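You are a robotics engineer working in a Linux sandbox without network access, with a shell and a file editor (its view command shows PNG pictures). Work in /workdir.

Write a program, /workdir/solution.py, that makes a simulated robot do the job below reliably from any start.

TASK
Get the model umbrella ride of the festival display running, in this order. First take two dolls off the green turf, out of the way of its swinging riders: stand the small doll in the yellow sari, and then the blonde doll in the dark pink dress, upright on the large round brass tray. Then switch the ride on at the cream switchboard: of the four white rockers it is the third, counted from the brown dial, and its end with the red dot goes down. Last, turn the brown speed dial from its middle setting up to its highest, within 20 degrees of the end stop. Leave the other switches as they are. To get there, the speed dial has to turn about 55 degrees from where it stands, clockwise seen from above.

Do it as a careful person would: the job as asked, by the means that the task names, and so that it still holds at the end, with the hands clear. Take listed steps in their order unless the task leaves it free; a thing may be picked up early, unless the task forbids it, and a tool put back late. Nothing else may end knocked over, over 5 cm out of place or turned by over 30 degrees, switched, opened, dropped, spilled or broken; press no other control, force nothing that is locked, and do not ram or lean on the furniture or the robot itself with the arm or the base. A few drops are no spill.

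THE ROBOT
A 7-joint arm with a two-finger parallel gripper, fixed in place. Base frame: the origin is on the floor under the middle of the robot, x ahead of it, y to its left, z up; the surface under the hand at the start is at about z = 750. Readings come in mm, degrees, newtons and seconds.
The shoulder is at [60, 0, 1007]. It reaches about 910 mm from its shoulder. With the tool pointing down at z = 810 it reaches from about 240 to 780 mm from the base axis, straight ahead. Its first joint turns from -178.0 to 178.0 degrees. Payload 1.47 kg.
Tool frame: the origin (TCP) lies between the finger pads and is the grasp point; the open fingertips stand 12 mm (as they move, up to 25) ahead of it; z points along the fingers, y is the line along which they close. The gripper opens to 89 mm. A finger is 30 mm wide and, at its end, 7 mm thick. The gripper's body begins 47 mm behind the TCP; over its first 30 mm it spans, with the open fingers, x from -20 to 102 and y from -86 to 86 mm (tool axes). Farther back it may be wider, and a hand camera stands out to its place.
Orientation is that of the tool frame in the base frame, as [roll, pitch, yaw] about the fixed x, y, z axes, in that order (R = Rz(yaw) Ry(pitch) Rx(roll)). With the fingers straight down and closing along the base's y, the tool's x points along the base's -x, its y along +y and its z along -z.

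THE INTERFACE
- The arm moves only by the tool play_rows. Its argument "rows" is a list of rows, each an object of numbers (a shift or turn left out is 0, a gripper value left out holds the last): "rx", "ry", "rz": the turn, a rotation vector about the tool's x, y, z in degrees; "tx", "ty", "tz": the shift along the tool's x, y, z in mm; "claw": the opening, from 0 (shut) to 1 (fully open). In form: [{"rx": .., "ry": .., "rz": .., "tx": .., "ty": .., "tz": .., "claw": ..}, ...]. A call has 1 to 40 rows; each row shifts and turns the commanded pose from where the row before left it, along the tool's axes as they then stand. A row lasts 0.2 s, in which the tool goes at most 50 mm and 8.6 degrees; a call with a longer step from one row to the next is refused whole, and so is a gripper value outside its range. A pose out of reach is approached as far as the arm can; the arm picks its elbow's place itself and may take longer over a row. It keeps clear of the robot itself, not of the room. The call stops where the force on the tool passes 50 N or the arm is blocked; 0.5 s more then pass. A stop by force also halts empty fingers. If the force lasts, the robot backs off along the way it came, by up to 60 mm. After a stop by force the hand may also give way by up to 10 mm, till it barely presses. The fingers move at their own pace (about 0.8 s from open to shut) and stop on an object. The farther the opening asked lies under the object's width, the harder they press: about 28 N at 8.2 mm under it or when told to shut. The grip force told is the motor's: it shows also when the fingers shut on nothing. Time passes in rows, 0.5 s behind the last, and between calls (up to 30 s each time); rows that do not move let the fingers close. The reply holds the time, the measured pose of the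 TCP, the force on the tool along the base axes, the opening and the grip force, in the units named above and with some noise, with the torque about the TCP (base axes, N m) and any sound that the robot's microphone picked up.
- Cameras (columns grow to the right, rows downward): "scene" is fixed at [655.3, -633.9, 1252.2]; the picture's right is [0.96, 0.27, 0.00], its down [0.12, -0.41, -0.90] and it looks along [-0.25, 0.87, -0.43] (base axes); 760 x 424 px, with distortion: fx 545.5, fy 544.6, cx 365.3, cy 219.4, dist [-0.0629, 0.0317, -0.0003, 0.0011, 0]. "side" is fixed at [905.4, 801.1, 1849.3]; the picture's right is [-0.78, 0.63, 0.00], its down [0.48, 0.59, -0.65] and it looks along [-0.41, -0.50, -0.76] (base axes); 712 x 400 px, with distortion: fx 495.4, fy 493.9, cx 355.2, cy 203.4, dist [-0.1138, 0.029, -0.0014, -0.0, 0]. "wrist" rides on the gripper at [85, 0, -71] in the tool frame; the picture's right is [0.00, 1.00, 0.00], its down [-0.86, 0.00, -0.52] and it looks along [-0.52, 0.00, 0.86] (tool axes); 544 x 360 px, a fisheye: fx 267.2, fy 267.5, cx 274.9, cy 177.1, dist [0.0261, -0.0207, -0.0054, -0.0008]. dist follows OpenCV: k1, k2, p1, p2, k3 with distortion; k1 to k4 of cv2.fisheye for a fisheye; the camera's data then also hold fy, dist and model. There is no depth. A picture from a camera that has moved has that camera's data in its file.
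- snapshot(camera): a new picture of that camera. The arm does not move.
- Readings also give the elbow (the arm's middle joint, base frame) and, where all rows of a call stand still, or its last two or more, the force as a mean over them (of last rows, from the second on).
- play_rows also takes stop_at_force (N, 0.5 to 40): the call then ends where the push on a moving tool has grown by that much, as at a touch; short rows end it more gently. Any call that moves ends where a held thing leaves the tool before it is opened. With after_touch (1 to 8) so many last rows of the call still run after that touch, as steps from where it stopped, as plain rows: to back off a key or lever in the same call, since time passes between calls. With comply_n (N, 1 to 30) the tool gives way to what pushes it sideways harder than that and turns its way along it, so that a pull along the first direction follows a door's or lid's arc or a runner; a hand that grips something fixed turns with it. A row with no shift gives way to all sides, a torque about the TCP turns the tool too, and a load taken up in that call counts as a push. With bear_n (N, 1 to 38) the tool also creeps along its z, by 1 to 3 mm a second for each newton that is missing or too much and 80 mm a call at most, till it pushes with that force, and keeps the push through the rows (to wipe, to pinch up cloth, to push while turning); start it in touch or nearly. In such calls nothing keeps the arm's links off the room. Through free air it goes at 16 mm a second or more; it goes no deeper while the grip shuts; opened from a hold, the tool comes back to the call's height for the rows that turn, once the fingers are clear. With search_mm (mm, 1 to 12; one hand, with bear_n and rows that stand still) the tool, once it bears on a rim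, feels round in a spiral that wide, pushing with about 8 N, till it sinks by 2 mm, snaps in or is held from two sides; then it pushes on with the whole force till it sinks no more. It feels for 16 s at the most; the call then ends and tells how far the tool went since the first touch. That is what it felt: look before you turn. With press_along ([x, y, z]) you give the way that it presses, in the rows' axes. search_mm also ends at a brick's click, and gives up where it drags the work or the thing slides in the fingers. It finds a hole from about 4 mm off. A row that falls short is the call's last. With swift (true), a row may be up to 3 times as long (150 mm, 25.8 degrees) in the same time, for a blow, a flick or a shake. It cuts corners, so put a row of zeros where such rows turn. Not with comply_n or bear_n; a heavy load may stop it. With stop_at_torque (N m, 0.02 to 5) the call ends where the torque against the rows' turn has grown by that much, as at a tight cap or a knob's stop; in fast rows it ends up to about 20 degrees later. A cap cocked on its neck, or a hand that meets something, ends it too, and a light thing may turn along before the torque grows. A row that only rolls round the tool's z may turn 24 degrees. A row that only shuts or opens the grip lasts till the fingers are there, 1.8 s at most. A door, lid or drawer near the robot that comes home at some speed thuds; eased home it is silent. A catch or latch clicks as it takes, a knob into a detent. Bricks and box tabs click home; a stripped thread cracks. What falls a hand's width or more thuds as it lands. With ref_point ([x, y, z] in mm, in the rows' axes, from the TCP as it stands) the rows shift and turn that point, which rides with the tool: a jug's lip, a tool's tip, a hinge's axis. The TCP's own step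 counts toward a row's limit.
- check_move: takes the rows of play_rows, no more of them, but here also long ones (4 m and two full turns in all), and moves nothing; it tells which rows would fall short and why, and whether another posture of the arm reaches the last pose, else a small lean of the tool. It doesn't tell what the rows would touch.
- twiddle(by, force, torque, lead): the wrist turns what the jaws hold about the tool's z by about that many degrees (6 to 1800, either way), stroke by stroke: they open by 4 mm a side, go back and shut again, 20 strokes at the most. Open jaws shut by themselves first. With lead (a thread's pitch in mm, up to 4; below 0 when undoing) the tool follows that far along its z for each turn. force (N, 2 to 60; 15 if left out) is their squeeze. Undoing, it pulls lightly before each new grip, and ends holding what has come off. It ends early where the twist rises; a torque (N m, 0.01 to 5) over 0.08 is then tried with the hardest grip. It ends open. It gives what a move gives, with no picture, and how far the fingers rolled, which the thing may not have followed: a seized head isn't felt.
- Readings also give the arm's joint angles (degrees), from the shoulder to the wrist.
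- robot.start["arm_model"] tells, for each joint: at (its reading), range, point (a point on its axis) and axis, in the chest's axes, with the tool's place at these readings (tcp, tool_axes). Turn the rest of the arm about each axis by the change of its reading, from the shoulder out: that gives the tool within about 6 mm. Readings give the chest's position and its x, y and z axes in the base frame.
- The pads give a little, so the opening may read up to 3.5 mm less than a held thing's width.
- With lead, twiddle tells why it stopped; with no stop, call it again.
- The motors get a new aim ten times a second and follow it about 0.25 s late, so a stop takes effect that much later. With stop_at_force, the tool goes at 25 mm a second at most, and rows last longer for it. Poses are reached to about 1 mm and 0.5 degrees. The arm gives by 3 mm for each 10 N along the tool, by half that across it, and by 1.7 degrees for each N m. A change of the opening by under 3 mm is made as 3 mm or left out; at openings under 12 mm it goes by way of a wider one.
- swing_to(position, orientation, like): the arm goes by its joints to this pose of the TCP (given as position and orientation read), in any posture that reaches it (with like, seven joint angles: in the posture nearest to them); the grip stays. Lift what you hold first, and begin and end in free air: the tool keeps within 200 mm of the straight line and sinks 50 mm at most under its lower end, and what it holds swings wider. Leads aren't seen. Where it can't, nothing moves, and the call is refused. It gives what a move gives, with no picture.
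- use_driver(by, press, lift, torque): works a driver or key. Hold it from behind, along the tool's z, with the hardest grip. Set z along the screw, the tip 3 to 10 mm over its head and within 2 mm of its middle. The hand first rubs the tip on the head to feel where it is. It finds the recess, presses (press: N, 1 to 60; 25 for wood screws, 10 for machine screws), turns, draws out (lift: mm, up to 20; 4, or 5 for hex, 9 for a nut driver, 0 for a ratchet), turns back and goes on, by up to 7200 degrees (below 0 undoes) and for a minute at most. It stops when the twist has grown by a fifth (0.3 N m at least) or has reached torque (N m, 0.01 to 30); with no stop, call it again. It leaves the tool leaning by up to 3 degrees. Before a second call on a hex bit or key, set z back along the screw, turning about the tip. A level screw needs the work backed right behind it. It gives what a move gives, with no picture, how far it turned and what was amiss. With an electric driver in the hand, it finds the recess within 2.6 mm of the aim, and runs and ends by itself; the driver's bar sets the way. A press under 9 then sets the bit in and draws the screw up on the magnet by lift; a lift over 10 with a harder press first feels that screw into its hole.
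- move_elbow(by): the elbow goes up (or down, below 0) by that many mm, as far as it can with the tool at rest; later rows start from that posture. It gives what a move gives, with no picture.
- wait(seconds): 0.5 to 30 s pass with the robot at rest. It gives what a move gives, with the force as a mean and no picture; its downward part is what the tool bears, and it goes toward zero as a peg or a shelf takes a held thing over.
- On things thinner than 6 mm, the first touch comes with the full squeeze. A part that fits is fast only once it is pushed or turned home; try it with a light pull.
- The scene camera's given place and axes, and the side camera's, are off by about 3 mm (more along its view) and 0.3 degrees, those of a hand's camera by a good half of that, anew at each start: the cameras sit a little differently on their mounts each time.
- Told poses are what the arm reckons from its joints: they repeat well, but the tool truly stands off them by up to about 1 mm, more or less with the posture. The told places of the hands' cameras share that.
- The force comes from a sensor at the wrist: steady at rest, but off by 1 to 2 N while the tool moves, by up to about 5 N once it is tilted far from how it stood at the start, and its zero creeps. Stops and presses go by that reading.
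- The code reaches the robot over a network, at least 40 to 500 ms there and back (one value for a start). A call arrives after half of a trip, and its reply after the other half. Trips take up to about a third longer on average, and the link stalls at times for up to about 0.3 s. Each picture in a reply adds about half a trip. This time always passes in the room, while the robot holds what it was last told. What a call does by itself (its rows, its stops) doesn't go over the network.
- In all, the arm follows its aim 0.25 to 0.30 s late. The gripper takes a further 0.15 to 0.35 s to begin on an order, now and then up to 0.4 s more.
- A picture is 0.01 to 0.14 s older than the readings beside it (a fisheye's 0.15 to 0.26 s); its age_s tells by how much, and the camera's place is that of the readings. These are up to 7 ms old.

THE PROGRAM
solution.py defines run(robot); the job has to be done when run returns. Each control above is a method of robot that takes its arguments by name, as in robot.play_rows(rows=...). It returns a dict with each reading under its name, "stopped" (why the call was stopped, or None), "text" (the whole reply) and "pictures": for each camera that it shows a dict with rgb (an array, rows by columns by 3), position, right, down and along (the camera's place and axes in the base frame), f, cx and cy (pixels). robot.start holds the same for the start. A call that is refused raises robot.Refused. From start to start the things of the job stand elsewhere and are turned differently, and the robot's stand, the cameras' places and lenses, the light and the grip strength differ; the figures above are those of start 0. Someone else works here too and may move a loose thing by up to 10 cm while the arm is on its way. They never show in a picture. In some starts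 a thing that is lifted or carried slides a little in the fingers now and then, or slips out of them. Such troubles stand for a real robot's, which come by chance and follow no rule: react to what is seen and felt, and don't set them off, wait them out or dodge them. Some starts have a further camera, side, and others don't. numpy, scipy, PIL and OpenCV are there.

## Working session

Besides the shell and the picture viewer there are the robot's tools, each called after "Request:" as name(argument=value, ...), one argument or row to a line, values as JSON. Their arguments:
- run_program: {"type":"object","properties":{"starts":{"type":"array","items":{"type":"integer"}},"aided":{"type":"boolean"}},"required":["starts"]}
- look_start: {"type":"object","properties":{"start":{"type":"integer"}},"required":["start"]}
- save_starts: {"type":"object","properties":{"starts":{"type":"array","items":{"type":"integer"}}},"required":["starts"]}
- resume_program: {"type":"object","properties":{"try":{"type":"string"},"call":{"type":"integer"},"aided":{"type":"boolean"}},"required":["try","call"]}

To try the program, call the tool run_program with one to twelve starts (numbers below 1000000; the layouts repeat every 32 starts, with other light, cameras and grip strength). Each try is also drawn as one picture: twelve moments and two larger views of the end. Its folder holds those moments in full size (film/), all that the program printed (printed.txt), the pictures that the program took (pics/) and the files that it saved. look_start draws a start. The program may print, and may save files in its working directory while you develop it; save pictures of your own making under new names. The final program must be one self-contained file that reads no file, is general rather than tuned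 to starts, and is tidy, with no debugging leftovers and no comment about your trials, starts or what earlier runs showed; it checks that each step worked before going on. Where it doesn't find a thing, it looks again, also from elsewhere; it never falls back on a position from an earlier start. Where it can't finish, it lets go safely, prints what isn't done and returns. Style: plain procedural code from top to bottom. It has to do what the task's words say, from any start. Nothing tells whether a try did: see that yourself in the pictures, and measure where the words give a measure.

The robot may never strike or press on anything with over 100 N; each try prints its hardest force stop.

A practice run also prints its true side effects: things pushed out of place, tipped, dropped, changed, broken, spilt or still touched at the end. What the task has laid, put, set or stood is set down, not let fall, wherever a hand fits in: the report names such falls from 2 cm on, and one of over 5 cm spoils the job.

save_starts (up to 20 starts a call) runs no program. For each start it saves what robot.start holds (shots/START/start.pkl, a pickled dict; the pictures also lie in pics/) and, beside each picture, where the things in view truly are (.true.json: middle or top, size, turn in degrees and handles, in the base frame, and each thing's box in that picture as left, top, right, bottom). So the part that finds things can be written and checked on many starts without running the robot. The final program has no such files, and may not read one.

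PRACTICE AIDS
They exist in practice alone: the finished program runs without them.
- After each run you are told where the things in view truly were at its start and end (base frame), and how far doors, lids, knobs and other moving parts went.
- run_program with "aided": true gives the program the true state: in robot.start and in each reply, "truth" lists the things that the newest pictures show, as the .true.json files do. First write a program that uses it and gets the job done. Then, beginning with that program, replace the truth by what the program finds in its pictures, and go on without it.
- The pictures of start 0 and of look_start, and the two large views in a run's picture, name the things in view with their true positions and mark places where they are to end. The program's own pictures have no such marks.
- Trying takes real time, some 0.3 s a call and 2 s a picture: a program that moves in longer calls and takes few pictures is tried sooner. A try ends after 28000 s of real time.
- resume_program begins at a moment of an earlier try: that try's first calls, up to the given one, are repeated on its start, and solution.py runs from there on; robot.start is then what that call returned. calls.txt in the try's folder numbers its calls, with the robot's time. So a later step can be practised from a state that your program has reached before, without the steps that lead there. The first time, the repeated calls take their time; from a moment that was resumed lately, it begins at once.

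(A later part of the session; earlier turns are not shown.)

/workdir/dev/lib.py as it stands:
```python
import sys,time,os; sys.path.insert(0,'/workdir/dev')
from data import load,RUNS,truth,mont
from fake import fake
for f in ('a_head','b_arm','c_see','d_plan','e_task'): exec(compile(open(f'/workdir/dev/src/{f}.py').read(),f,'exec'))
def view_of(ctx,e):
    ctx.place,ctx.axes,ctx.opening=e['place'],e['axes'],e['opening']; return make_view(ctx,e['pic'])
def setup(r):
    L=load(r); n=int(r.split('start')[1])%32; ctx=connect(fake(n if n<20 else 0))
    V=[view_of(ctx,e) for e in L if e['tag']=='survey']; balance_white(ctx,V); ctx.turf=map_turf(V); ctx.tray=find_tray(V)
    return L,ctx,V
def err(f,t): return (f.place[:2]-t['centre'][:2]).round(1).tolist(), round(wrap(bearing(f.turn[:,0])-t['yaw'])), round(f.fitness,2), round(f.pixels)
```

```bash
cd /workdir && head -c 29000 dev/src/e_task.py
```

```text
# ---------------------------------------------------------------- looking

def look(ctx):
    rest(ctx)
    return make_view(ctx, ctx.robot.snapshot(camera="wrist")["pictures"]["wrist"])


def look_at(ctx, target, distance, elevation, earlier=()):
    """Go where the target is well seen, and take a view."""
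    if travel(ctx, viewpoints(ctx, target, distance, elevation, earlier)) is None:
        withdraw(ctx)
        swing(ctx, *high_pose(ctx, bearing(target - ctx.shoulder) + 12.0 * len(earlier)))
    return look(ctx)


def sweep(ctx, stations):
    """Views of the whole table from high up."""
    views = []
    for station in stations:
        swing(ctx, *high_pose(ctx, *station))
        views.append(look(ctx))
    return views


def others_than(ctx, doll):
    return [other for other in ctx.dolls if other is not doll]


def middle_of(pose):
    return pose.place + pose.turn @ HUB


def is_upright(pose):
    return pose.turn[2, 2] > np.cos(np.radians(30.0))


def sighting(ctx, doll, views, middle, radius, kinds=None):
    """The doll's pose within the radius of a middle, or None; standing or lying, if not told."""
    others = doll_balls(others_than(ctx, doll))
    views = [SimpleNamespace(**{**vars(view), "valid": view.valid & ~covered(view, others)})
             for view in views]
    spots = spots_near(ctx, middle, radius)
    if len(spots) == 0:
        return None
    pose = locate(ctx, views, doll.balls, spots, standing_turns() if kinds is None else kinds)
    if kinds is None:
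        fallen = locate(ctx, views, doll.balls, spots, lying_turns())
        same = np.linalg.norm(middle_of(fallen) - middle_of(pose)) < 130.0
        better = fallen.total > 1.05 * pose.total if same else fallen.fitness > pose.fitness
        if better and not is_upright(fallen):
            pose = fallen
    return pose if pose.fitness > (0.9 if ctx.turf[cell_of(middle_of(pose))] else 0.33) else None


def survey(ctx):
    """Find everything that the job needs and map what stands in the way."""
    move(ctx, [(np.array([*ctx.place[:2], TRAVEL_Z]), ctx.axes)])
    views = []
    for stations in SWEEPS:
        views += sweep(ctx, stations)
        balance_white(ctx, views)
        ctx.turf = map_turf(views)
        ctx.tray = find_tray(views)
        ctx.dial = find_dial(ctx, views, np.arange(200.0, 1000.0, 3.0), np.arange(-850.0, 950.0, 3.0))
        if ctx.tray is None or ctx.dial is None:
            missing = "the tray" if ctx.tray is None else "the dial"
            continue
        ctx.ride = find_ride(ctx, views)
        missing = "the ride" if ctx.ride is None else None
        for doll in ctx.dolls:
            doll.pose = sighting(ctx, doll, views, ctx.shoulder, REACH, standing_turns())
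            missing = missing if doll.pose else doll.name
        if not missing:
            break
    else:
        raise Trouble(f"{missing} is not to be found")
    ctx.row = find_row(views, ctx.dial)
    board = board_points(ctx.dial, ctx.row, np.arange(-15.0, 221.0, 39.0), np.array([-25.0, 25.0]), 778.0)
    known = np.vstack([doll_balls(ctx.dolls), np.insert(board.reshape(-1, 3), 3, 40.0, axis=1)])
    ctx.solids = map_solids(ctx, views, known)
    map_room(ctx, RIDE_RADIUS)


def look_across(ctx, doll):
    """Look from low down between the doll and the tray, to see how high things there really are."""
    target = np.array([*(middle_of(doll.pose) + ctx.tray)[:2] / 2, TURF_Z + 130.0])
    for _ in range(2):
        ctx.low_views.append(look_at(ctx, target, 400.0, 32.0, ctx.low_views))
        carve(ctx, ctx.solids, ctx.low_views[-1])
        map_room(ctx, RIDE_RADIUS)


def follow_tray(ctx, views):
    """If the views show that the tray has been moved, note that, for the dolls on it too."""
    tray = find_tray(views, ctx.tray)
    if tray is ctx.tray:
        return False
    for doll in ctx.dolls:
        if doll.pose and over_tray(ctx, doll.pose.place):
            doll.pose.place = doll.pose.place + tray - ctx.tray
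    ctx.tray = tray
    return True


def find_again(ctx, doll):
    """Look for a doll where it was last known, from several sides, then all over the table."""
    middle, views = middle_of(doll.pose), []
    for radius in (None, 130.0, 200.0, 200.0):
        views.append(look_at(ctx, np.array([*middle[:2], TURF_Z + 70.0]), 350.0, 50.0, views))
        if radius:
            follow_tray(ctx, views)
            pose = sighting(ctx, doll, views, middle, radius)
            if pose and np.linalg.norm((middle_of(pose) - middle)[:2]) < 60.0:
                doll.pose, doll.views = pose, views
                return
            if pose:
                doll.pose, middle = pose, middle_of(pose)
    for stations in SWEEPS:
        withdraw(ctx)
        views = sweep(ctx, stations)
        pose = sighting(ctx, doll, views, ctx.shoulder, REACH)
        if pose:
            doll.pose, doll.views = pose, views
            return
    raise Trouble(f"{doll.name} is not to be found")


# ---------------------------------------------------------------- taking a doll

def righting(turn):
    """The least rotation that stands a doll upright."""
    return aligning(turn[:, 2], UP)


def plan_grasps(ctx, doll):
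    """Ways to take the doll, the best first: by its usual hold if it can be stood up from there."""
    pose, standing = doll.pose, is_upright(doll.pose)
    turns, tilts, lower = combinations(range(-180, 180, 10), range(30 if standing else -30, 71, 10),
                                       [0] if standing else [0, 1])
    holds = np.where(lower[:, None], doll.waist, doll.hold)
    points = pose.place + holds @ pose.turn.T
    axes = np.array([tool_axes(*pair) for pair in zip(bearing((points - ctx.shoulder).T) + turns, tilts)])
    fingers = hand_balls(doll.widths[0])
    fingers = fingers[fingers[:, 2] > -20.0]
    sunk = ground_height(ctx, points) + 3.0 + hanging(fingers, axes) - points[:, 2]
    places = points + np.maximum(sunk, 0.0)[:, None] * UP
    rise = (righting(pose.turn) @ axes)[:, 2]
    slant, skew = np.degrees(np.arctan2(rise[:, 0], -rise[:, 2])), np.abs(rise[:, 1])
    stands = (lower == 0) & (slant > 25.0) & (slant < 86.0) & (skew < 0.3)
    cost = rank_poses(ctx, others_than(ctx, doll), places, axes, FULL_OPENING, back=STAND_OFF)
    cost += (turns / 60.0) ** 2 + (skew / 0.2) ** 2 + np.maximum(sunk, 0.0) / 4.0
    cost += np.where(stands, ((slant - 33.0) / 22.0) ** 2, 30.0 - 5.0 * lower)
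    cost += (axes[:, :, 1] @ pose.turn @ doll.awkward) ** 2 * (1 - lower)
    if not standing:
        own = hand_clearance(ctx, [doll], places, axes, FULL_OPENING)
        cost += np.where((skew > 0.75) | (sunk > 22.0), np.inf, 2.0 * np.maximum(3.0 - own, 0.0))
    return [SimpleNamespace(hold=holds[k], lift=places[k] - points[k], axes=axes[k], stands=stands[k])
            for k in cheapest(cost, 6)]


def grasp_pose(doll, grasp, back):
    """The tool's pose for a grasp, or this far back from it."""
    point = doll.pose.place + doll.pose.turn @ grasp.hold
    return point + grasp.lift - back * grasp.axes[:, 2], grasp.axes


def approach(ctx, doll):
    """Bring the open fingers round the doll, looking on the way; the grasp, or None if it has moved."""
    grasps, views = plan_grasps(ctx, doll), list(doll.views)
    chosen = travel(ctx, [grasp_pose(doll, grasp, STAND_OFF + 50.0) for grasp in grasps])
    if chosen is None:
        raise Trouble(f"there is no way to take {doll.name}")
    for back in (STAND_OFF + 20.0, STAND_OFF - 10.0):
        views.append(look(ctx))
        pose = sighting(ctx, doll, views, middle_of(doll.pose), 45.0, doll.pose.turn[None])
        if pose is None or np.linalg.norm(middle_of(pose) - middle_of(doll.pose)) > 15.0:
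            return None
        doll.pose = pose
        go(ctx, [grasp_pose(doll, grasps[chosen], back - 15.0)], step=15.0)
    for _ in range(2):
        if move(ctx, [grasp_pose(doll, grasps[chosen], 0.0)], step=5.0, stop_at_force=6.0):
            back_off(ctx)
            return None
    return grasps[chosen]


def close_on(ctx, opening):
    """Close the fingers bit by bit from this opening till they bear, then tell them to shut."""
    while opening > 0.0:
        grip(ctx, opening)
        if ctx.squeeze > 12.0:
            break
        opening -= 5.0 if ctx.squeeze > 0.6 else 7.0
    grip(ctx, 0.0)


def holding(ctx):
    return ctx.opening > 8.0 and ctx.squeeze > 1.5


def take(ctx, doll):
    """Grasp the doll and lift it a little; whether it hangs in the fingers."""
    grasp = approach(ctx, doll)
    if grasp is None:
        return False
    ctx.held = SimpleNamespace(doll=doll, stands=grasp.stands, crown=CROWN, sight=None,
                               place=(doll.pose.place - ctx.place) @ ctx.axes,
                               turn=ctx.axes.T @ doll.pose.turn)
    close_on(ctx, doll.widths[1] if grasp.stands else FULL_OPENING - 10.0)
    if not holding(ctx) or (grasp.stands and ctx.opening < doll.widths[0]):
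        let_go(ctx)
        return False
    if is_upright(doll.pose) and not doll.soft:
        head = sight_head(ctx, look(ctx))
        if head:
            ctx.held.crown, ctx.held.sight = head.axis @ ctx.held.turn, head.sight
            ctx.held.place = head.centre - ctx.held.turn @ doll.hold
    if grasp.stands and doll.soft and not is_upright(doll.pose):
        tip_held(ctx, (doll.pose.turn[:, 2] + np.tan(np.radians(SAG)) * UP) @ ctx.axes)
    stopped = move(ctx, [(ctx.place + CARRY_LIFT * UP, ctx.axes)], step=6.0)
    rest(ctx)
    return holding(ctx) and not stopped


def tip_held(ctx, axis):
    """Note that the held doll has turned about its hold, and now hangs along this tool vector."""
    held = ctx.held
    hold = held.place + held.turn @ held.doll.hold
    held.turn = aligning(held.turn[:, 2], axis) @ held.turn
    held.place = hold - held.turn @ held.doll.hold


def sight_head(ctx, view):
    """The held head's centre, its axis and the camera's ray to its crown (tool frame), or None.

    Once the head has been seen in the fingers, its place across them is known.
    """
    held = ctx.held
    centre = held.place + held.turn @ held.doll.hold
    ray = find_crown(view, ctx.place + ctx.axes @ centre)
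    if ray is None:
        return None
    ray, leans = ray @ ctx.axes, np.arange(-15.0, 15.1, 1.0)
    turns = Rotation.from_rotvec(combinations(leans, leans, [0]).T, degrees=True)
    axes = turns.apply(CROWN) @ held.turn.T
    centres = ctx.camera + np.arange(65.0, 111.0, 1.5)[:, None, None] * ray - axes
    fits = np.abs(centres[..., 1] - centre[1]) < (6.0 if held.sight is None else 0.6)
    if not fits.any():
        return None
    best = find_head(view, ctx.place + centres[fits] @ ctx.axes.T, ctx.axes @ held.turn * HEAD_RADII)
    return SimpleNamespace(centre=centres[fits][best], axis=axes[np.nonzero(fits)[1][best]], sight=ray)


def follow_slide(ctx, view):
    """If the view shows that the blonde doll has slid in the fingers, note how she hangs now."""
    held = ctx.held
    head = None if held.doll.soft else sight_head(ctx, view)
    if head is None or (held.sight is not None and np.linalg.norm(head.sight - held.sight) < 0.014):
        return False
    held.turn = aligning(held.turn @ held.crown, head.axis) @ held.turn
    held.place, held.sight = head.centre - held.turn @ held.doll.hold, head.sight
    return True


# ---------------------------------------------------------------- carrying a doll

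def held_balls(ctx):
    return placed_balls(ctx.held.doll.balls, ctx.held.place, ctx.held.turn)


def drop_poses(ctx, spots, axes, step):
    """Poses of the tool, turned all round from these axes, that rest the held doll on the spots."""
    turns, index = combinations(range(-180, 180, step), range(len(spots)))
    spots, axes = spots[index.astype(int)], np.array([about(UP, turn) @ axes for turn in turns])
    places = spots - axes @ middle_of(ctx.held)
    places[:, 2] = ground_height(ctx, spots) + hanging(held_balls(ctx), axes)
    return places, axes


def carry(ctx, places, axes, costs):
    """Carry the held doll, low, to above the best of these poses; whether it is still held."""
    doll, load = ctx.held.doll, held_balls(ctx)
    others = others_than(ctx, doll)
    costs = costs + rank_poses(ctx, others, places, axes, FULL_OPENING, load, back=STAND_OFF)
    order, route = cheapest(costs, 24), None
    while order and route is None:
        routes, extras = [], []
        for k in order[:6]:
            for way in crossings((ctx.place, ctx.axes), (places[k] + CARRY_LIFT * UP, axes[k])):
                way, cost = low_route(ctx, others, way, load)
                routes.append(way)
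                extras.append(cost + costs[k])
        route = best_route(ctx, routes, rank_routes(ctx, others, routes, load) + extras)
        order = order[6:]
    if route is None:
        raise Trouble(f"there is no clear way to carry {doll.name}")
    return not move(ctx, route, step=15.0, turn=5.0) and holding(ctx)


def tray_slots(ctx, doll):
    """Places on the tray for the doll that leave room for the other one."""
    other = middle_of(others_than(ctx, doll)[0].pose)
    side = bearing(ctx.tray - other)
    if not over_tray(ctx, other):
        side = bearing(ctx.tray - ctx.shoulder) + 90.0
        side += 180.0 * (heading(side) @ (other - ctx.tray) > 0)
    return np.array([ctx.tray + 48.0 * heading(side + a) for a in (-20.0, 0.0, 20.0)])


def bring_to_tray(ctx):
    """Hold the doll upright over the tray, allowing for a slide and for a tray that has moved."""
    for _ in range(4):
        upright = righting(ctx.axes @ ctx.held.turn) @ ctx.axes
        if not carry(ctx, *drop_poses(ctx, tray_slots(ctx, ctx.held.doll), upright, 15), 0.0):
            return
        view = look(ctx)
        if not holding(ctx) or not any([follow_tray(ctx, [view]), follow_slide(ctx, view)]):
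            return


def bring_nearer(ctx):
    """Hold a lying doll over a free place, turned so that it can be stood up from there."""
    spots = level_points(np.arange(400.0, 701.0, 50.0), np.arange(-600.0, 701.0, 50.0), TURF_Z)
    spots = spots[~over_tray(ctx, spots, 110.0) & ((spots - ctx.dial) @ heading(ctx.row) > 0.0)]
    places, axes = drop_poses(ctx, spots, ctx.axes, 30)
    holds = places + axes @ (ctx.held.place + ctx.held.turn @ ctx.held.doll.hold) + 20.0 * UP
    grasps = np.array([tool_axes(bearing(way), -25.0) for way in axes @ ctx.held.turn[:, 2]])
    costs = rank_poses(ctx, others_than(ctx, ctx.held.doll), holds, grasps, FULL_OPENING, back=STAND_OFF)
    carry(ctx, places, axes, costs + np.linalg.norm(places - ctx.place, axis=1) / 150.0)


def back_off(ctx):
    """Draw the open fingers back, or up."""
    for way in (-STAND_OFF * ctx.axes[:, 2], STAND_OFF * UP):
        if can_move(ctx, [(ctx.place + way, ctx.axes)]):
            move(ctx, [(ctx.place + way, ctx.axes)], step=15.0)
            return


def let_go(ctx):
    claws = np.linspace(ctx.opening / FULL_OPENING, 1.0, 14).clip(0.0, 1.0).tolist()
    for rows in ([{"claw": claw} for claw in claws] + [{}], [{"claw": 1.0}, {}]):
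        note(ctx, ctx.robot.play_rows(rows=rows))
    ctx.held = None
    back_off(ctx)


def set_down(ctx):
    """Lower the doll, if it is still held, till it rests on something, and let go."""
    held = ctx.held
    place = ctx.place + ctx.axes @ held.place
    height = ctx.place[2] - hanging(held_balls(ctx), ctx.axes[None])[0] - ground_height(ctx, place)
    held.doll.pose = SimpleNamespace(place=place - height * UP, turn=ctx.axes @ held.turn)
    if holding(ctx):
        rest(ctx)
        depth = height if held.doll.soft else height + 8.0
        move(ctx, [(ctx.place - depth * UP, ctx.axes)], step=2.0, stop_at_force=2.5)
    let_go(ctx)


def stands_on_tray(ctx, doll):
    return is_upright(doll.pose) and over_tray(ctx, doll.pose.place, -38.0)


def shift_doll(ctx, doll):
    """One go at getting the doll to stand on the tray, and a look at what has come of it."""
    if take(ctx, doll):
        if ctx.held.stands:
            bring_to_tray(ctx)
        else:
            bring_nearer(ctx)
    if ctx.held:
        set_down(ctx)
    find_again(ctx, doll)


def stand_sari(ctx):
    sari = ctx.dolls[0]
    look_across(ctx, sari)
    for _ in range(8):
        shift_doll(ctx, sari)
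        if stands_on_tray(ctx, sari):
            return
    raise Trouble(f"{sari.name} would not stand on the tray")


def stand_blonde(ctx):
    """Stand the blonde doll beside the other, which has to be standing there first."""
    sari, blonde = ctx.dolls
    look_across(ctx, blonde)
    for _ in range(8):
        if not stands_on_tray(ctx, sari):
            stand_sari(ctx)
        shift_doll(ctx, blonde)
        if over_tray(ctx, middle_of(blonde.pose), 120.0):
            pose = sighting(ctx, sari, blonde.views, middle_of(sari.pose), 100.0)
            if pose and np.linalg.norm(pose.place - sari.pose.place) < 20.0:
                sari.pose = pose
            else:
                find_again(ctx, sari)
        if stands_on_tray(ctx, sari) and stands_on_tray(ctx, blonde):
            return
    raise Trouble(f"{blonde.name} would not stand on the tray")


# ---------------------------------------------------------------- switch and dial

def read_board(ctx):
    """Look closely at the board: the dial's place is renewed and the rockers' marks returned."""
    views = []
    for _ in range(5):
        views.append(look_at(ctx, ctx.dial + 100.0 * heading(ctx.row), 230.0, 78.0, views))
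        dial = close_dial(ctx, views[-1])
        marks = None if dial is None else find_marks(views[-1], dial, ctx.row)
        if marks is not None:
            ctx.dial = dial
            return marks
    raise Trouble("the rockers' red marks are not to be seen")


def close_dial(ctx, view):
    span = np.arange(-60.0, 60.0, 0.7)
    return find_dial(ctx, [view], ctx.dial[0] + span, ctx.dial[1] + span)


def ride_turns(ctx):
    """Whether the riders change their places between pictures, seen from one side or another."""
    middle, views = ctx.ride + 125.0 * UP, []
    for _ in range(2):
        views.append(look_at(ctx, middle, 430.0, 42.0, views))
        riders = covered(views[-1], [(*middle, 95.0)]) & views[-1].valid
        for _ in range(2):
            changed = np.abs(look(ctx).colour[..., 2] - views[-1].colour[..., 2]) > 0.3
            if (changed & riders).sum() > 0.05 * riders.sum():
                return True
    return False


def press_rocker(ctx, point):
    """Push down on the point with an edge of the shut fingers, till it clicks."""
    azimuths, tilts = combinations([ctx.row - 90.0, ctx.row + 90.0], [15, 22, 30])
    axes = np.array([tool_axes(*pair) for pair in zip(azimuths, tilts)])
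    places = point - axes @ [-15.0, 0.0, fingertip(0.0)]
    cost = rank_poses(ctx, ctx.dolls, places + 30.0 * UP, axes, 0.0) + tilts / 10.0
    poses = [(places[k], axes[k]) for k in cheapest(cost, 4)]
    chosen = travel(ctx, [(place + 70.0 * UP, axes) for place, axes in poses])
    if chosen is None:
        raise Trouble("the rocker is out of reach")
    place, axes = poses[chosen]
    grip(ctx, 0.0)
    go(ctx, [(place + 12.0 * UP, axes)], step=15.0)
    rest(ctx)
    unloaded = ctx.force[2]
    move(ctx, [(place - 8.0 * UP, axes)], step=1.5, stop_at_force=2.0)
    for _ in range(30):
        stopped = move(ctx, [(ctx.place - 1.5 * UP, ctx.axes)], step=0.5)
        if stopped or "click" in str(ctx.reply.get("heard")) or ctx.force[2] - unloaded > 42.0:
            break
    move(ctx, [(place + 70.0 * UP, axes)], step=15.0)
    grip(ctx, FULL_OPENING)


def switch_on(ctx):
    map_room(ctx, SWING_RADIUS)
    for _ in range(3):
        mark = read_board(ctx)[2]
        red_end = heading(ctx.row + 90.0)
        red_end *= np.sign((mark - ctx.dial) @ red_end)
        press_rocker(ctx, mark - 2.0 * red_end)
        if ride_turns(ctx):
            return
    raise Trouble("the ride does not start")


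def read_dial(ctx):
    """Look closely at the dial: its place is renewed and its pointer's azimuth returned."""
    views = []
    for _ in range(4):
        views.append(look_at(ctx, ctx.dial, 185.0, 84.0, views))
        dial = close_dial(ctx, views[-1])
        pointer = None if dial is None else read_pointer(views[-1], dial)
        if pointer is not None:
            ctx.dial = dial
            return pointer
    raise Trouble("the dial's pointer is not to be seen")


def twist_dial(ctx, angle):
    """Pinch the dial and turn it clockwise by the angle."""
    opening = 2.0 * DIAL_RADIUS + 24.0
    turns, tilts = combinations(range(-45, 46, 15), [8, 15, 22])
    outward = bearing(ctx.dial - ctx.shoulder)
    cost = (turns / 45.0) ** 2 + tilts / 10.0
    for share in (-0.5, 0.5):
        axes = np.array([tool_axes(outward + a + share * angle, t) for a, t in zip(turns, tilts)])
        places = ctx.dial + 2.0 * UP - 10.0 * axes[:, :, 2]
        cost = cost + rank_poses(ctx, ctx.dolls, places + 30.0 * UP, axes, opening)
    poses = [(places[k], axes[k]) for k in cheapest(cost, 4)]
    grip(ctx, opening)
    chosen = travel(ctx, [(place - 60.0 * axes[:, 2], axes) for place, axes in poses])
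    if chosen is None:
        raise Trouble("the dial is out of reach")
    place, axes = poses[chosen]
    if not move(ctx, [(place, axes)], step=5.0, stop_at_force=6.0):
        grip(ctx, 0.0)
        if abs(ctx.opening - 2.0 * DIAL_RADIUS) < 6.0:
            arm, axes = ctx.place - ctx.dial, ctx.axes
            spins = [about(UP, -a) for a in np.linspace(0.0, angle, 18)[1:]]
            move(ctx, [(ctx.dial + spin @ arm, spin @ axes) for spin in spins], stop_at_torque=1.0)
        grip(ctx, opening)
    go(ctx, [(ctx.place - 60.0 * ctx.axes[:, 2], ctx.axes)], step=15.0)
    grip(ctx, FULL_OPENING)


def turn_up(ctx):
    pointer = read_dial(ctx)
    if ctx.middle_setting is None:
        ctx.middle_setting = pointer
    for _ in range(4):
        twist_dial(ctx, DIAL_TURN - wrap(ctx.middle_setting - pointer))
        pointer = read_dial(ctx)
        if wrap(ctx.middle_setting - pointer) > DIAL_TURN - 8.0:
            return
    raise Trouble("the dial does not turn far enough")


# ---------------------------------------------------------------- the job

def make_safe(ctx):
    """Put down or let go of whatever is in the fingers, and take the hand up."""
    try:
        if ctx.held:
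            set_down(ctx)
        grip(ctx, FULL_OPENING)
        if ctx.room is not None:
            withdraw(ctx)
    except (Trouble, ctx.robot.Refused) as trouble:
        print(f"The hand could not be taken clear: {trouble}.")


def run(robot):
    ctx = connect(robot)
    ctx.dolls = [
        SimpleNamespace(name="the doll in the yellow sari", balls=SARI_BALLS, pose=None, views=[], soft=True,
                        hold=np.array([3.0, 1.0, 132.0]), waist=np.array([4.0, -2.0, 88.0]),
                        widths=(14.0, 60.0), awkward=np.zeros(3)),
        SimpleNamespace(name="the blonde doll", balls=BLONDE_BALLS, pose=None, views=[], soft=False,
                        hold=np.array([-8.0, 2.0, 145.0]), waist=np.array([-1.0, -1.0, 52.0]),
                        widths=(50.0, 78.0), awkward=1.8 * heading(20.0))]
    steps = [(survey, "finding the things"),
             (stand_sari, "standing the doll in the yellow sari on the tray"),
             (stand_blonde, "standing the blonde doll on the tray"),
             (switch_on, "switching the ride on"),
             (turn_up, "turning the dial up"),
             (withdraw, "taking the hand clear")]
    setbacks = 0
    while steps and setbacks < 4:
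        try:
            steps[0][0](ctx)
            steps.pop(0)
        except (Trouble, robot.Refused) as trouble:
            print(f"While {steps[0][1]}: {trouble}.")
            setbacks += 1
            make_safe(ctx)
    print("Not done: " + "; ".join(name for _, name in steps) + "." if steps else "The job is done.")
```

```bash
cd /workdir && cat dev/spy.py dev/sm.sh dev/lg.sh dev/show.py dev/lib2.py; ls runs | tail -30; sh dev/sm.sh runs/023_start103 | head -80; ls runs/023_start103 runs/023_start103/film
```

```text
# ---- development logging (not part of the final program)
import pickle, time, traceback, functools
_OUT=[]; _PICS=[]; _S=SimpleNamespace(ctx=None,truth={},depth=0,clock=0)
def _say(s): _OUT.append(f"{_S.clock:6.1f} "+"  "*_S.depth+s)
def _t(n):
    t=_S.truth.get(n)
    return '' if not t else f"[{n[:2]} {t['centre'][0]:.0f},{t['centre'][1]:.0f},{t['foot_top_z'][0]:.0f} y{t['yaw']:.0f} t{t['tilt']}]"
def _fmt(x):
    if isinstance(x,SimpleNamespace):
        if hasattr(x,'fitness'): return f"pose({(x.place+85*x.turn[:,2]).round().astype(int).tolist()} y{bearing(x.turn[:,0]):.0f} t{np.degrees(np.arccos(min(x.turn[2,2],1))):.0f} q{x.fitness:.2f} tot{x.total:.0f})"
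        if hasattr(x,'eye'): return f"view{len(_PICS)-1}"
        if hasattr(x,'sight') and hasattr(x,'axis'):
            c=_S.ctx; a=c.axes@x.axis/np.linalg.norm(x.axis); return f"head c{x.centre.round(1).tolist()} lean{np.degrees(a[:2]).round(1).tolist()} sight{x.sight.round(3).tolist()} view{len(_PICS)-1}"
        if hasattr(x,'stands'): return f"grasp(z{x.hold[2]:.0f} up{x.lift[2]:.0f} az{bearing(x.axes[:,1])+90:.0f} tilt{np.degrees(np.arctan2(x.axes[2,0],-x.axes[2,2])):.0f} {'S' if x.stands else 'R'})"
        return ''
    if isinstance(x,list): return ' '.join(_fmt(y) for y in x[:1])
    if isinstance(x,np.ndarray): return str(x.round(1).tolist()) if x.size<=3 else (f"az{bearing(x[:,1])-90:.0f} tilt{np.degrees(np.arccos(-x[2,2])):.0f}" if x.shape==(3,3) else str(x[-2].round(1).tolist()))
    return str(x)[:80]
def _wrap(name,state):
    f=globals()[name]
    @functools.wraps(f)
    def g(*a,**k):
        if a and hasattr(a[0],'robot'): _S.ctx=a[0]
        h=getattr(_S.ctx,'held',None); _S.depth+=1; t0=time.process_time()
        try: r=f(*a,**k)
        except Exception as e:
            _S.depth-=1; _say(f"{name} RAISED {e!r}"[:200]); raise
        _S.depth-=1; c=_S.ctx; d=[x for x in a if hasattr(x,'widths')] or ([h.doll] if h else [])
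        if name in('follow_tray','follow_slide') and not r: return r
        n={'the blonde doll':'blonde doll'}.get(d[0].name,'yellow sari doll') if d else None
        _say(f"{name} -> {_fmt(r)}"+(f" tcp{c.place.round().astype(int).tolist()} w{c.opening} g{c.squeeze} J{c.joints.round().astype(int).tolist()}" if state else '')+(' '+_t(n) if n else '')+(f" cpu{time.process_time()-t0:.0f}" if time.process_time()-t0>6 else ''))
        return r
    globals()[name]=g
for _n in 'sighting follow_tray plan_grasps ride_turns read_board read_dial look_at sight_head follow_slide'.split():
    if _n in globals() and _n!='locate': _wrap(_n,False)
for _n in 'approach close_on take carry set_down press_rocker twist_dial survey bring_nearer'.split():
    if _n in globals(): _wrap(_n,True)
class _Spy:
    def __init__(s,r): s._r=r; s.start=r.start; s.Refused=r.Refused; s.n=0
    def __getattr__(s,n):
        def call(**k):
            r=getattr(s._r,n)(**k); s.n+=1; _S.clock=r.get('clock',_S.clock)
            for t in r.get('truth') or []: _S.truth[t['name']]=t
            if (r.get('stopped') or r.get('heard')): _say(f"! call{s.n} {str(r.get('stopped'))[11:62]} heard={r.get('heard')} z={r['position'][2]} F={r['wrist_force']} w={r['gripper_width']} {_t('yellow sari doll')}{_t('blonde doll')}")
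            if n=='snapshot':
                c=_S.ctx; _PICS.append(dict(tag=str(len(_PICS)),cam=k['camera'],pic=r['pictures'][k['camera']],truth=r.get('truth'),place=c.place,axes=c.axes,opening=c.opening,call=s.n))
            return r
        return call
_run=run
def run(robot):
    try: _run(_Spy(robot))
    except Exception: _say(traceback.format_exc()); raise
    finally:
        open('log.txt','w').write('\n'.join(_OUT)+'\n'); pickle.dump(_PICS,open('log.pkl','wb'))
        for d in _S.ctx.dolls: d.views=[]
        pickle.dump({k:v for k,v in vars(_S.ctx).items() if k not in('robot','room','reply','low_views')},open('ctx.pkl','wb'))
# short summary of runs
for r in "$@"; do sh /workdir/dev/lg.sh $r 'sighting\|close_on\|approach -> g\|read_dial\|twist\|press_r\|ride_t\|w=0.0\|set_down\|sight_head' | sed 's/ J\[[^]]*\]//; s/the force on the tool changed by as much as/touch/; s/heard=None//; s/ the commanded//; s/ F=\[[^]]*\]//; s/ tcp\[[^]]*\]//' | cut -c1-135; done
# usage: lg.sh RUN [grep -v pattern]
echo "== $1"; grep -v "look_at\|plan_grasps\|survey\|read_board${2:+\|$2}" runs/$1/log.txt | sed 's/   */ /g; s/, /,/g' | cut -c1-190
import sys,pickle,cv2,numpy as np
sys.path.insert(0,'/workdir/dev')
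from mont import mont
def load(run): return pickle.load(open(f'/workdir/runs/{run}/log.pkl','rb'))
if __name__=='__main__':
    # args: cols scale RUN:i,j ...
    I=[];T=[]
    for a in sys.argv[3:]:
        r,t=a.split(':'); L=load(r)
        for i in t.split(','): I.append(L[int(i)]['pic']['rgb'][...,::-1].copy()); T.append(f'{r} {i}')
    mont(I,'/workdir/dev/t.png',int(sys.argv[1]),float(sys.argv[2]),T)
from lib import *
import pickle
def restore(run):
    n=int(run.split('start')[1])%32; ctx=connect(fake(n if n<20 else 0))
    vars(ctx).update(pickle.load(open(f'/workdir/runs/{run}/ctx.pkl','rb'))); map_room(ctx,RIDE_RADIUS)
    return load(run),ctx
017_start3
017_start6
017_start7
018_start2
018_start3
018_start5
018_start8
019_start0
019_start10
019_start11
019_start12
019_start13
019_start9
020_start12
020_start8
021_start1
021_start11
021_start13
021_start14
021_start15
021_start16
022_start11
023_start103
023_start17
023_start18
023_start19
023_start36
023_start4105
023_start70
023_start77772
== runs/023_start103
runs/023_start103:
calls.txt
ctx.pkl
film
film.png
log.pkl
log.txt
pics
printed.txt
solution.py

runs/023_start103/film:
00_0s.png
01_23s.png
02_54s.png
03_75s.png
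04_99s.png
05_133s.png
06_168s.png
07_208s.png
08_261s.png
09_310s.png
10_389s.png
11_475s.pnggrep: runs/runs/023_start103/log.txt: No such file or directory
```

```bash
cd /workdir && sh dev/lg.sh 023_start103 | head -70; sh dev/lg.sh 023_start70 | head -40; sh dev/lg.sh 023_start36 | head -40
```

```text
== 023_start103
 34.9 sighting -> pose([628,543,841] y136 t0 q1.92 tot13291) [ye 629,541,756 y128 t0]
 34.9 sighting -> pose([865,140,841] y-36 t0 q2.02 tot19914) [bl 865,137,756 y-35 t0]
 82.9 sighting -> pose([630,542,841] y126 t0 q2.10 tot11030) [ye 629,541,756 y128 t0]
 86.8 sighting -> pose([630,541,841] y122 t0 q2.09 tot23896) [ye 629,541,756 y128 t0]
 93.7 approach -> grasp(z132 up0 az-16 tilt50 S) tcp[627,542,889] w88.7 g0.1 J[46,68,27,41,-78,73,95] [ye 629,541,756 y128 t0]
 109.2 close_on -> None tcp[627,544,889] w23.9 g23.4 J[46,67,27,42,-78,72,96] [ye 629,539,755 y128 t1]
 112.9 take -> True tcp[627,542,926] w23.9 g23.8 J[46,65,27,40,-76,74,92] [ye 629,538,793 y128 t1]
 125.0 carry -> True tcp[317,178,927] w23.2 g23.6 J[29,0,31,131,-32,90,148] [ye 317,162,778 y73 t18]
 133.1 ! call68 row 19: the force on the tool changed by as much as heard=None z=894.3 F=[0.2,-0.4,2.0] w=23.6 [ye 317,163,745 y74 t18][bl 865,137,756 y-35 t0]
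 143.2 set_down -> None tcp[301,239,946] w88.7 g0.1 J[33,8,34,119,-31,98,153] [ye 335,142,754 y55 t0]
 154.2 sighting -> pose([338,143,839] y49 t0 q1.87 tot12921) [ye 335,142,754 y55 t0]
 194.6 sighting -> pose([867,138,841] y-36 t0 q1.88 tot9977) [bl 865,137,756 y-35 t0]
 198.4 sighting -> pose([866,139,841] y-34 t0 q1.94 tot24913) [bl 865,137,756 y-35 t0]
 204.9 approach -> grasp(z145 up0 az-10 tilt40 S) tcp[861,145,901] w88.7 g0.0 J[10,54,4,63,-35,30,46] [bl 865,137,756 y-35 t0]
 212.4 ! call111 row 2: the held thing left the tool; the commanded heard=None z=901.5 F=[-0.3,-0.8,-0.1] w=58.3 [ye 335,142,754 y55 t0][bl 867,139,755 y-35 t2]
 215.2 close_on -> None tcp[861,145,902] w58.3 g27.1 J[10,54,4,63,-35,30,46] [bl 867,139,755 y-35 t2]
 216.6 sight_head -> head c[-2.1,-1.8,2.6] lean[-0.1,1.2] sight[-0.804,-0.022,0.594] view19 [bl 867,139,755 y-35 t2]
 221.2 take -> True tcp[860,145,940] w58.3 g27.2 J[9,51,6,61,-33,34,43] [bl 867,139,793 y-35 t2]
 221.2 carry RAISED Trouble('there is no clear way to carry the blonde doll')
 228.0 ! call119 row 22: the force on the tool changed by as much as heard=None z=901.6 F=[-0.2,-0.4,0.3] w=58.3 [ye 335,142,754 y55 t0][bl 868,139,755 y-35 t2]
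 236.0 set_down -> None tcp[810,154,962] w88.7 g0.1 J[11,38,4,79,-35,30,49] [bl 866,137,756 y-35 t0]
 275.0 sighting -> pose([866,138,841] y-34 t0 q1.89 tot10228) [bl 866,137,756 y-35 t0]
 278.8 sighting -> pose([866,137,841] y-37 t0 q1.94 tot25001) [bl 866,137,756 y-35 t0]
 285.8 approach -> grasp(z145 up0 az-10 tilt40 S) tcp[862,143,901] w88.7 g0.1 J[9,54,5,63,-35,30,45] [bl 866,137,756 y-35 t0]
 296.7 close_on -> None tcp[862,143,901] w58.0 g27.5 J[10,54,4,62,-35,30,46] [bl 867,138,756 y-35 t1]
 298.1 sight_head -> head c[-1.6,-1.3,0.5] lean[-0.8,1.8] sight[-0.816,-0.018,0.577] view24 [bl 867,138,756 y-35 t1]
 302.8 take -> True tcp[862,144,939] w58.0 g27.8 J[9,51,6,61,-33,34,43] [bl 867,139,794 y-35 t1]
 302.8 carry RAISED Trouble('there is no clear way to carry the blonde doll')
 309.6 ! call162 row 22: the force on the tool changed by as much as heard=None z=901.3 F=[-0.1,-0.6,0.4] w=58.0 [ye 335,142,754 y55 t0][bl 866,139,756 y-35 t1]
 317.3 set_down -> None tcp[810,153,962] w88.7 g0.3 J[11,38,3,79,-35,30,49] [bl 865,137,756 y-35 t0]
 349.5 sighting -> pose([864,138,841] y-32 t0 q1.88 tot10101) [bl 865,137,756 y-35 t0]
 354.0 sighting -> pose([866,139,841] y-34 t0 q1.94 tot24861) [bl 865,137,756 y-35 t0]
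 360.8 approach -> grasp(z145 up0 az-10 tilt40 S) tcp[860,145,901] w88.7 g0.1 J[43,69,-59,61,54,36,3] [bl 865,137,756 y-35 t0]
 368.6 ! call194 row 2: the held thing left the tool; the commanded heard=None z=901.5 F=[0.2,-0.4,0.4] w=58.3 [ye 335,142,754 y55 t0][bl 867,139,755 y-35 t2]
 371.2 close_on -> None tcp[861,145,902] w58.3 g27.1 J[43,69,-59,61,54,36,3] [bl 867,139,755 y-35 t2]
 372.6 sight_head -> head c[-0.1,-1.7,2.3] lean[-2.4,1.0] sight[-0.806,-0.018,0.592] view29 [bl 867,139,755 y-35 t2]
 377.5 take -> True tcp[860,145,939] w58.3 g27.2 J[42,66,-60,59,51,39,4] [bl 867,139,793 y-35 t2]
 377.5 carry RAISED Trouble('there is no clear way to carry the blonde doll')
 384.2 ! call202 row 22: the force on the tool changed by as much as heard=None z=901.6 F=[-0.2,-0.1,0.6] w=58.3 [ye 335,142,754 y55 t0][bl 866,139,755 y-35 t2]
 393.4 set_down -> None tcp[810,154,963] w88.7 g0.0 J[54,56,-62,78,50,35,1] [bl 864,137,756 y-35 t0]
 427.1 sighting -> pose([864,138,841] y-34 t0 q1.87 tot10029) [bl 864,137,756 y-35 t0]
 430.9 sighting -> pose([864,139,841] y-34 t0 q1.92 tot24586) [bl 864,137,756 y-35 t0]
 437.8 approach -> grasp(z145 up0 az-10 tilt40 S) tcp[859,144,900] w88.7 g0.1 J[9,53,4,64,-35,29,46] [bl 864,137,756 y-35 t0]
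 445.4 ! call235 row 2: the held thing left the tool; the commanded heard=None z=900.3 F=[0.0,-0.4,0.0] w=61.9 [ye 335,142,754 y55 t0][bl 865,138,756 y-35 t1]
 448.6 close_on -> None tcp[859,144,900] w58.3 g27.2 J[9,53,4,64,-35,29,46] [bl 866,139,756 y-35 t2]
 450.0 sight_head -> head c[-0.2,-1.5,2.3] lean[-1.9,1.8] sight[-0.804,-0.021,0.594] view34 [bl 866,139,756 y-35 t2]
 454.6 take -> True tcp[859,145,939] w58.3 g27.2 J[9,51,6,62,-33,33,43] [bl 866,139,794 y-35 t2]
 454.6 carry RAISED Trouble('there is no clear way to carry the blonde doll')
 461.5 ! call243 row 22: the force on the tool changed by as much as heard=None z=900.3 F=[0.0,0.0,0.6] w=58.3 [ye 335,142,754 y55 t0][bl 867,139,756 y-35 t2]
 469.6 set_down -> None tcp[809,153,961] w86.8 g0.1 J[11,38,4,80,-35,29,49] [bl 865,137,756 y-35 t0]
== 023_start70
 25.4 sighting -> pose([608,331,841] y121 t0 q1.90 tot12042) [ye 609,333,756 y124 t0]
 25.4 sighting -> pose([778,6,841] y36 t0 q2.06 tot19633) [bl 779,6,756 y38 t0]
 62.0 sighting -> pose([608,332,841] y128 t0 q1.69 tot6805) [ye 609,333,756 y124 t0]
 64.7 sighting -> pose([609,332,841] y124 t0 q1.65 tot15197) [ye 609,333,756 y124 t0]
 69.8 approach -> grasp(z132 up0 az11 tilt30 S) tcp[607,334,889] w88.8 g0.1 J[23,23,10,110,-38,22,52] [ye 609,333,756 y124 t0]
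 81.9 close_on -> None tcp[607,335,889] w24.0 g27.4 J[23,23,10,110,-38,22,52] [ye 617,327,751 y145 t13]
 85.7 take -> True tcp[606,335,927] w22.4 g28.0 J[21,20,13,109,-34,27,47] [ye 617,327,788 y145 t13]
 92.8 carry -> True tcp[299,151,926] w22.4 g28.5 J[31,-12,12,136,-12,83,155] [ye 287,146,788 y25 t13]
 106.6 set_down -> None tcp[311,189,958] w88.8 g0.0 J[32,-7,14,126,-11,89,156] [ye 266,150,754 y17 t0]
 116.5 sighting -> pose([270,147,839] y29 t0 q1.77 tot12039) [ye 266,150,754 y17 t0]
 140.8 sighting -> pose([778,5,841] y39 t0 q1.85 tot9821) [bl 779,6,756 y38 t0]
 143.6 sighting -> pose([778,6,841] y39 t0 q1.90 tot24467) [bl 779,6,756 y38 t0]
 148.9 approach -> grasp(z145 up0 az40 tilt30 S) tcp[770,2,901] w88.8 g0.0 J[31,52,-56,80,75,63,-81] [bl 779,6,756 y38 t0]
 155.2 ! call105 row 2: the held thing left the tool; the commanded heard=None z=901.3 F=[0.2,0.2,-0.1] w=58.4 [ye 266,150,754 y17 t0][bl 778,8,756 y38 t1]
 158.1 close_on -> None tcp[770,2,902] w58.4 g27.3 J[31,52,-56,80,75,64,-81] [bl 778,8,756 y38 t1]
 159.1 sight_head -> head c[-2.4,0.5,3.9] lean[-1.3,-1.2] sight[-0.831,0.005,0.556] view19 [bl 778,8,756 y38 t1]
 163.5 take -> True tcp[770,4,939] w58.4 g27.1 J[31,49,-57,78,71,66,-78] [bl 778,9,793 y38 t1]
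 173.9 carry -> True tcp[343,66,942] w58.4 g26.6 J[61,-25,-55,136,1,81,-134] [bl 337,72,796 y143 t1]
 174.9 sight_head -> head c[-3.3,0.6,3.4] lean[0.6,1.0] sight[-0.831,0.013,0.556] view20 [bl 337,72,796 y143 t1]
 181.4 ! call118 row 23: the force on the tool changed by as much as heard=None z=899.8 F=[0.4,0.1,0.8] w=58.4 [ye 266,150,754 y17 t0][bl 337,72,754 y143 t1]
 188.0 set_down -> None tcp[376,44,969] w88.8 g0.0 J[64,-19,-61,126,3,86,-139] [bl 338,73,754 y143 t0]
 202.1 sighting -> pose([338,73,839] y148 t0 q1.28 tot11257) [bl 338,73,754 y143 t0]
 202.1 sighting -> pose([268,148,839] y34 t0 q1.59 tot6063) [ye 266,150,754 y17 t0]
 231.2 ! call150 row 11: the force on the tool changed by as much as heard=None z=837.0 F=[-0.2,0.2,0.4] w=0.0 [ye 266,150,754 y17 t0][bl 338,73,754 y143 t0]
 235.9 ! call154 heard=click z=832.3 F=[0.4,0.7,3.0] w=0.0 [ye 266,150,754 y17 t0][bl 338,73,754 y143 t0]
 239.8 press_rocker -> None tcp[594,-233,906] w88.8 g0.0 J[-42,17,18,111,2,40,-29]
 245.3 ride_turns -> True
 256.5 read_dial -> 2.0
 273.4 twist_dial -> None tcp[569,-386,890] w88.8 g0.1 J[-15,34,-27,89,14,53,20]
 276.4 read_dial -> -54.0
== 023_start36
 26.7 sighting -> pose([712,445,841] y97 t0 q1.88 tot14504) [ye 711,444,756 y100 t0]
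 26.7 sighting -> pose([859,-115,841] y-80 t0 q2.00 tot18167) [bl 859,-115,756 y-80 t0]
 67.7 sighting -> pose([711,444,841] y104 t0 q1.68 tot7023) [ye 711,444,756 y100 t0]
 71.2 sighting -> pose([710,445,841] y102 t0 q1.62 tot15061) [ye 711,444,756 y100 t0]
 76.9 approach -> grasp(z132 up0 az35 tilt30 S) tcp[708,448,888] w88.8 g0.1 J[40,51,-8,67,10,33,-4] [ye 711,444,756 y100 t0]
 83.5 ! call53 row 2: the held thing left the tool; the commanded heard=None z=887.4 F=[0.4,-1.0,0.8] w=57.2 [ye 708,440,755 y96 t1][bl 859,-115,756 y-80 t0]
 87.1 ! call55 row 2: the force on the tool passed its limit at 50 heard=None z=886.4 F=[0.8,-0.6,0.5] w=40.8 [ye 707,440,754 y96 t4][bl 859,-115,756 y-80 t0]
 92.1 close_on -> None tcp[707,448,888] w32.1 g23.9 J[40,50,-8,69,10,31,-5] [ye 707,442,756 y97 t3]
 95.3 take -> True tcp[708,448,925] w32.1 g22.1 J[40,48,-8,66,9,36,-4] [ye 707,442,794 y96 t3]
 108.2 carry -> True tcp[355,-196,928] w32.1 g22.8 J[64,-26,-74,128,-43,89,155] [ye 356,-190,796 y-84 t4]
 122.4 set_down -> None tcp[389,-174,956] w88.8 g0.1 J[73,-22,-79,121,-37,92,154] [ye 354,-182,754 y-82 t0]
 139.7 sighting -> pose([352,-181,839] y-83 t0 q1.44 tot10932) [ye 354,-182,754 y-82 t0]
 167.4 sighting -> pose([857,-114,841] y-80 t0 q1.86 tot10308) [bl 859,-115,756 y-80 t0]
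 170.3 sighting -> pose([857,-114,841] y-80 t0 q1.86 tot24270) [bl 859,-115,756 y-80 t0]
 175.7 approach -> grasp(z145 up0 az-38 tilt40 S) tcp[857,-106,901] w88.8 g0.1 J[-26,62,46,59,-80,53,70] [bl 859,-115,756 y-80 t0]
 182.9 ! call110 row 2: the held thing left the tool; the commanded heard=None z=900.6 F=[0.2,-0.1,0.1] w=65.9 [ye 354,-182,754 y-82 t0][bl 860,-115,756 y-80 t1]
 185.6 close_on -> None tcp[857,-106,901] w58.3 g27.1 J[-26,62,46,58,-80,53,70] [bl 860,-114,756 y-80 t0]
 186.8 sight_head -> head c[-2.5,-0.2,3.7] lean[-0.1,0.9] sight[-0.802,-0.004,0.598] view19 [bl 860,-114,756 y-80 t0]
 190.6 take -> True tcp[857,-106,939] w58.3 g27.2 J[-25,60,47,57,-77,56,67] [bl 860,-115,794 y-80 t1]
 201.7 carry -> True tcp[377,-99,942] w58.3 g27.1 J[-49,-9,50,132,-24,81,137] [bl 369,-102,797 y-170 t0]
 202.8 sight_head -> head c[-3.4,-0.4,4.7] lean[1.4,1.6] sight[-0.805,-0.006,0.594] view20 [bl 368,-102,797 y-170 t0]
 209.7 ! call123 row 23: the force on the tool changed by as much as heard=None z=898.7 F=[0.2,-0.1,0.1] w=58.3 [ye 354,-182,754 y-82 t0][bl 369,-102,754 y-170 t0]
 216.5 set_down -> None tcp[409,-58,960] w88.8 g0.1 J[-45,0,54,121,-26,90,144] [bl 370,-102,754 y-170 t0]
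 232.3 sighting -> pose([370,-102,839] y-171 t0 q0.81 tot6047) [bl 370,-102,754 y-170 t0]
 232.3 sighting -> pose([354,-184,839] y-88 t0 q1.53 tot8742) [ye 354,-182,754 y-82 t0]
 249.2 ! call148 row 10: the force on the tool changed by as much as heard=None z=837.8 F=[0.0,-0.1,0.3] w=0.0 [ye 354,-182,754 y-82 t0][bl 370,-102,754 y-170 t0]
 254.4 ! call152 heard=click z=833.0 F=[1.1,0.3,2.9] w=0.0 [ye 354,-182,754 y-82 t0][bl 370,-102,754 y-170 t0]
 258.4 press_rocker -> None tcp[644,-282,907] w88.8 g0.0 J[-30,28,3,93,8,46,-35]
 267.8 ride_turns -> True
 276.8 read_dial -> 3.0
 295.0 twist_dial -> None tcp[619,-435,889] w88.8 g0.1 J[-40,48,6,61,-9,64,32]
 298.0 read_dial -> -52.0
```

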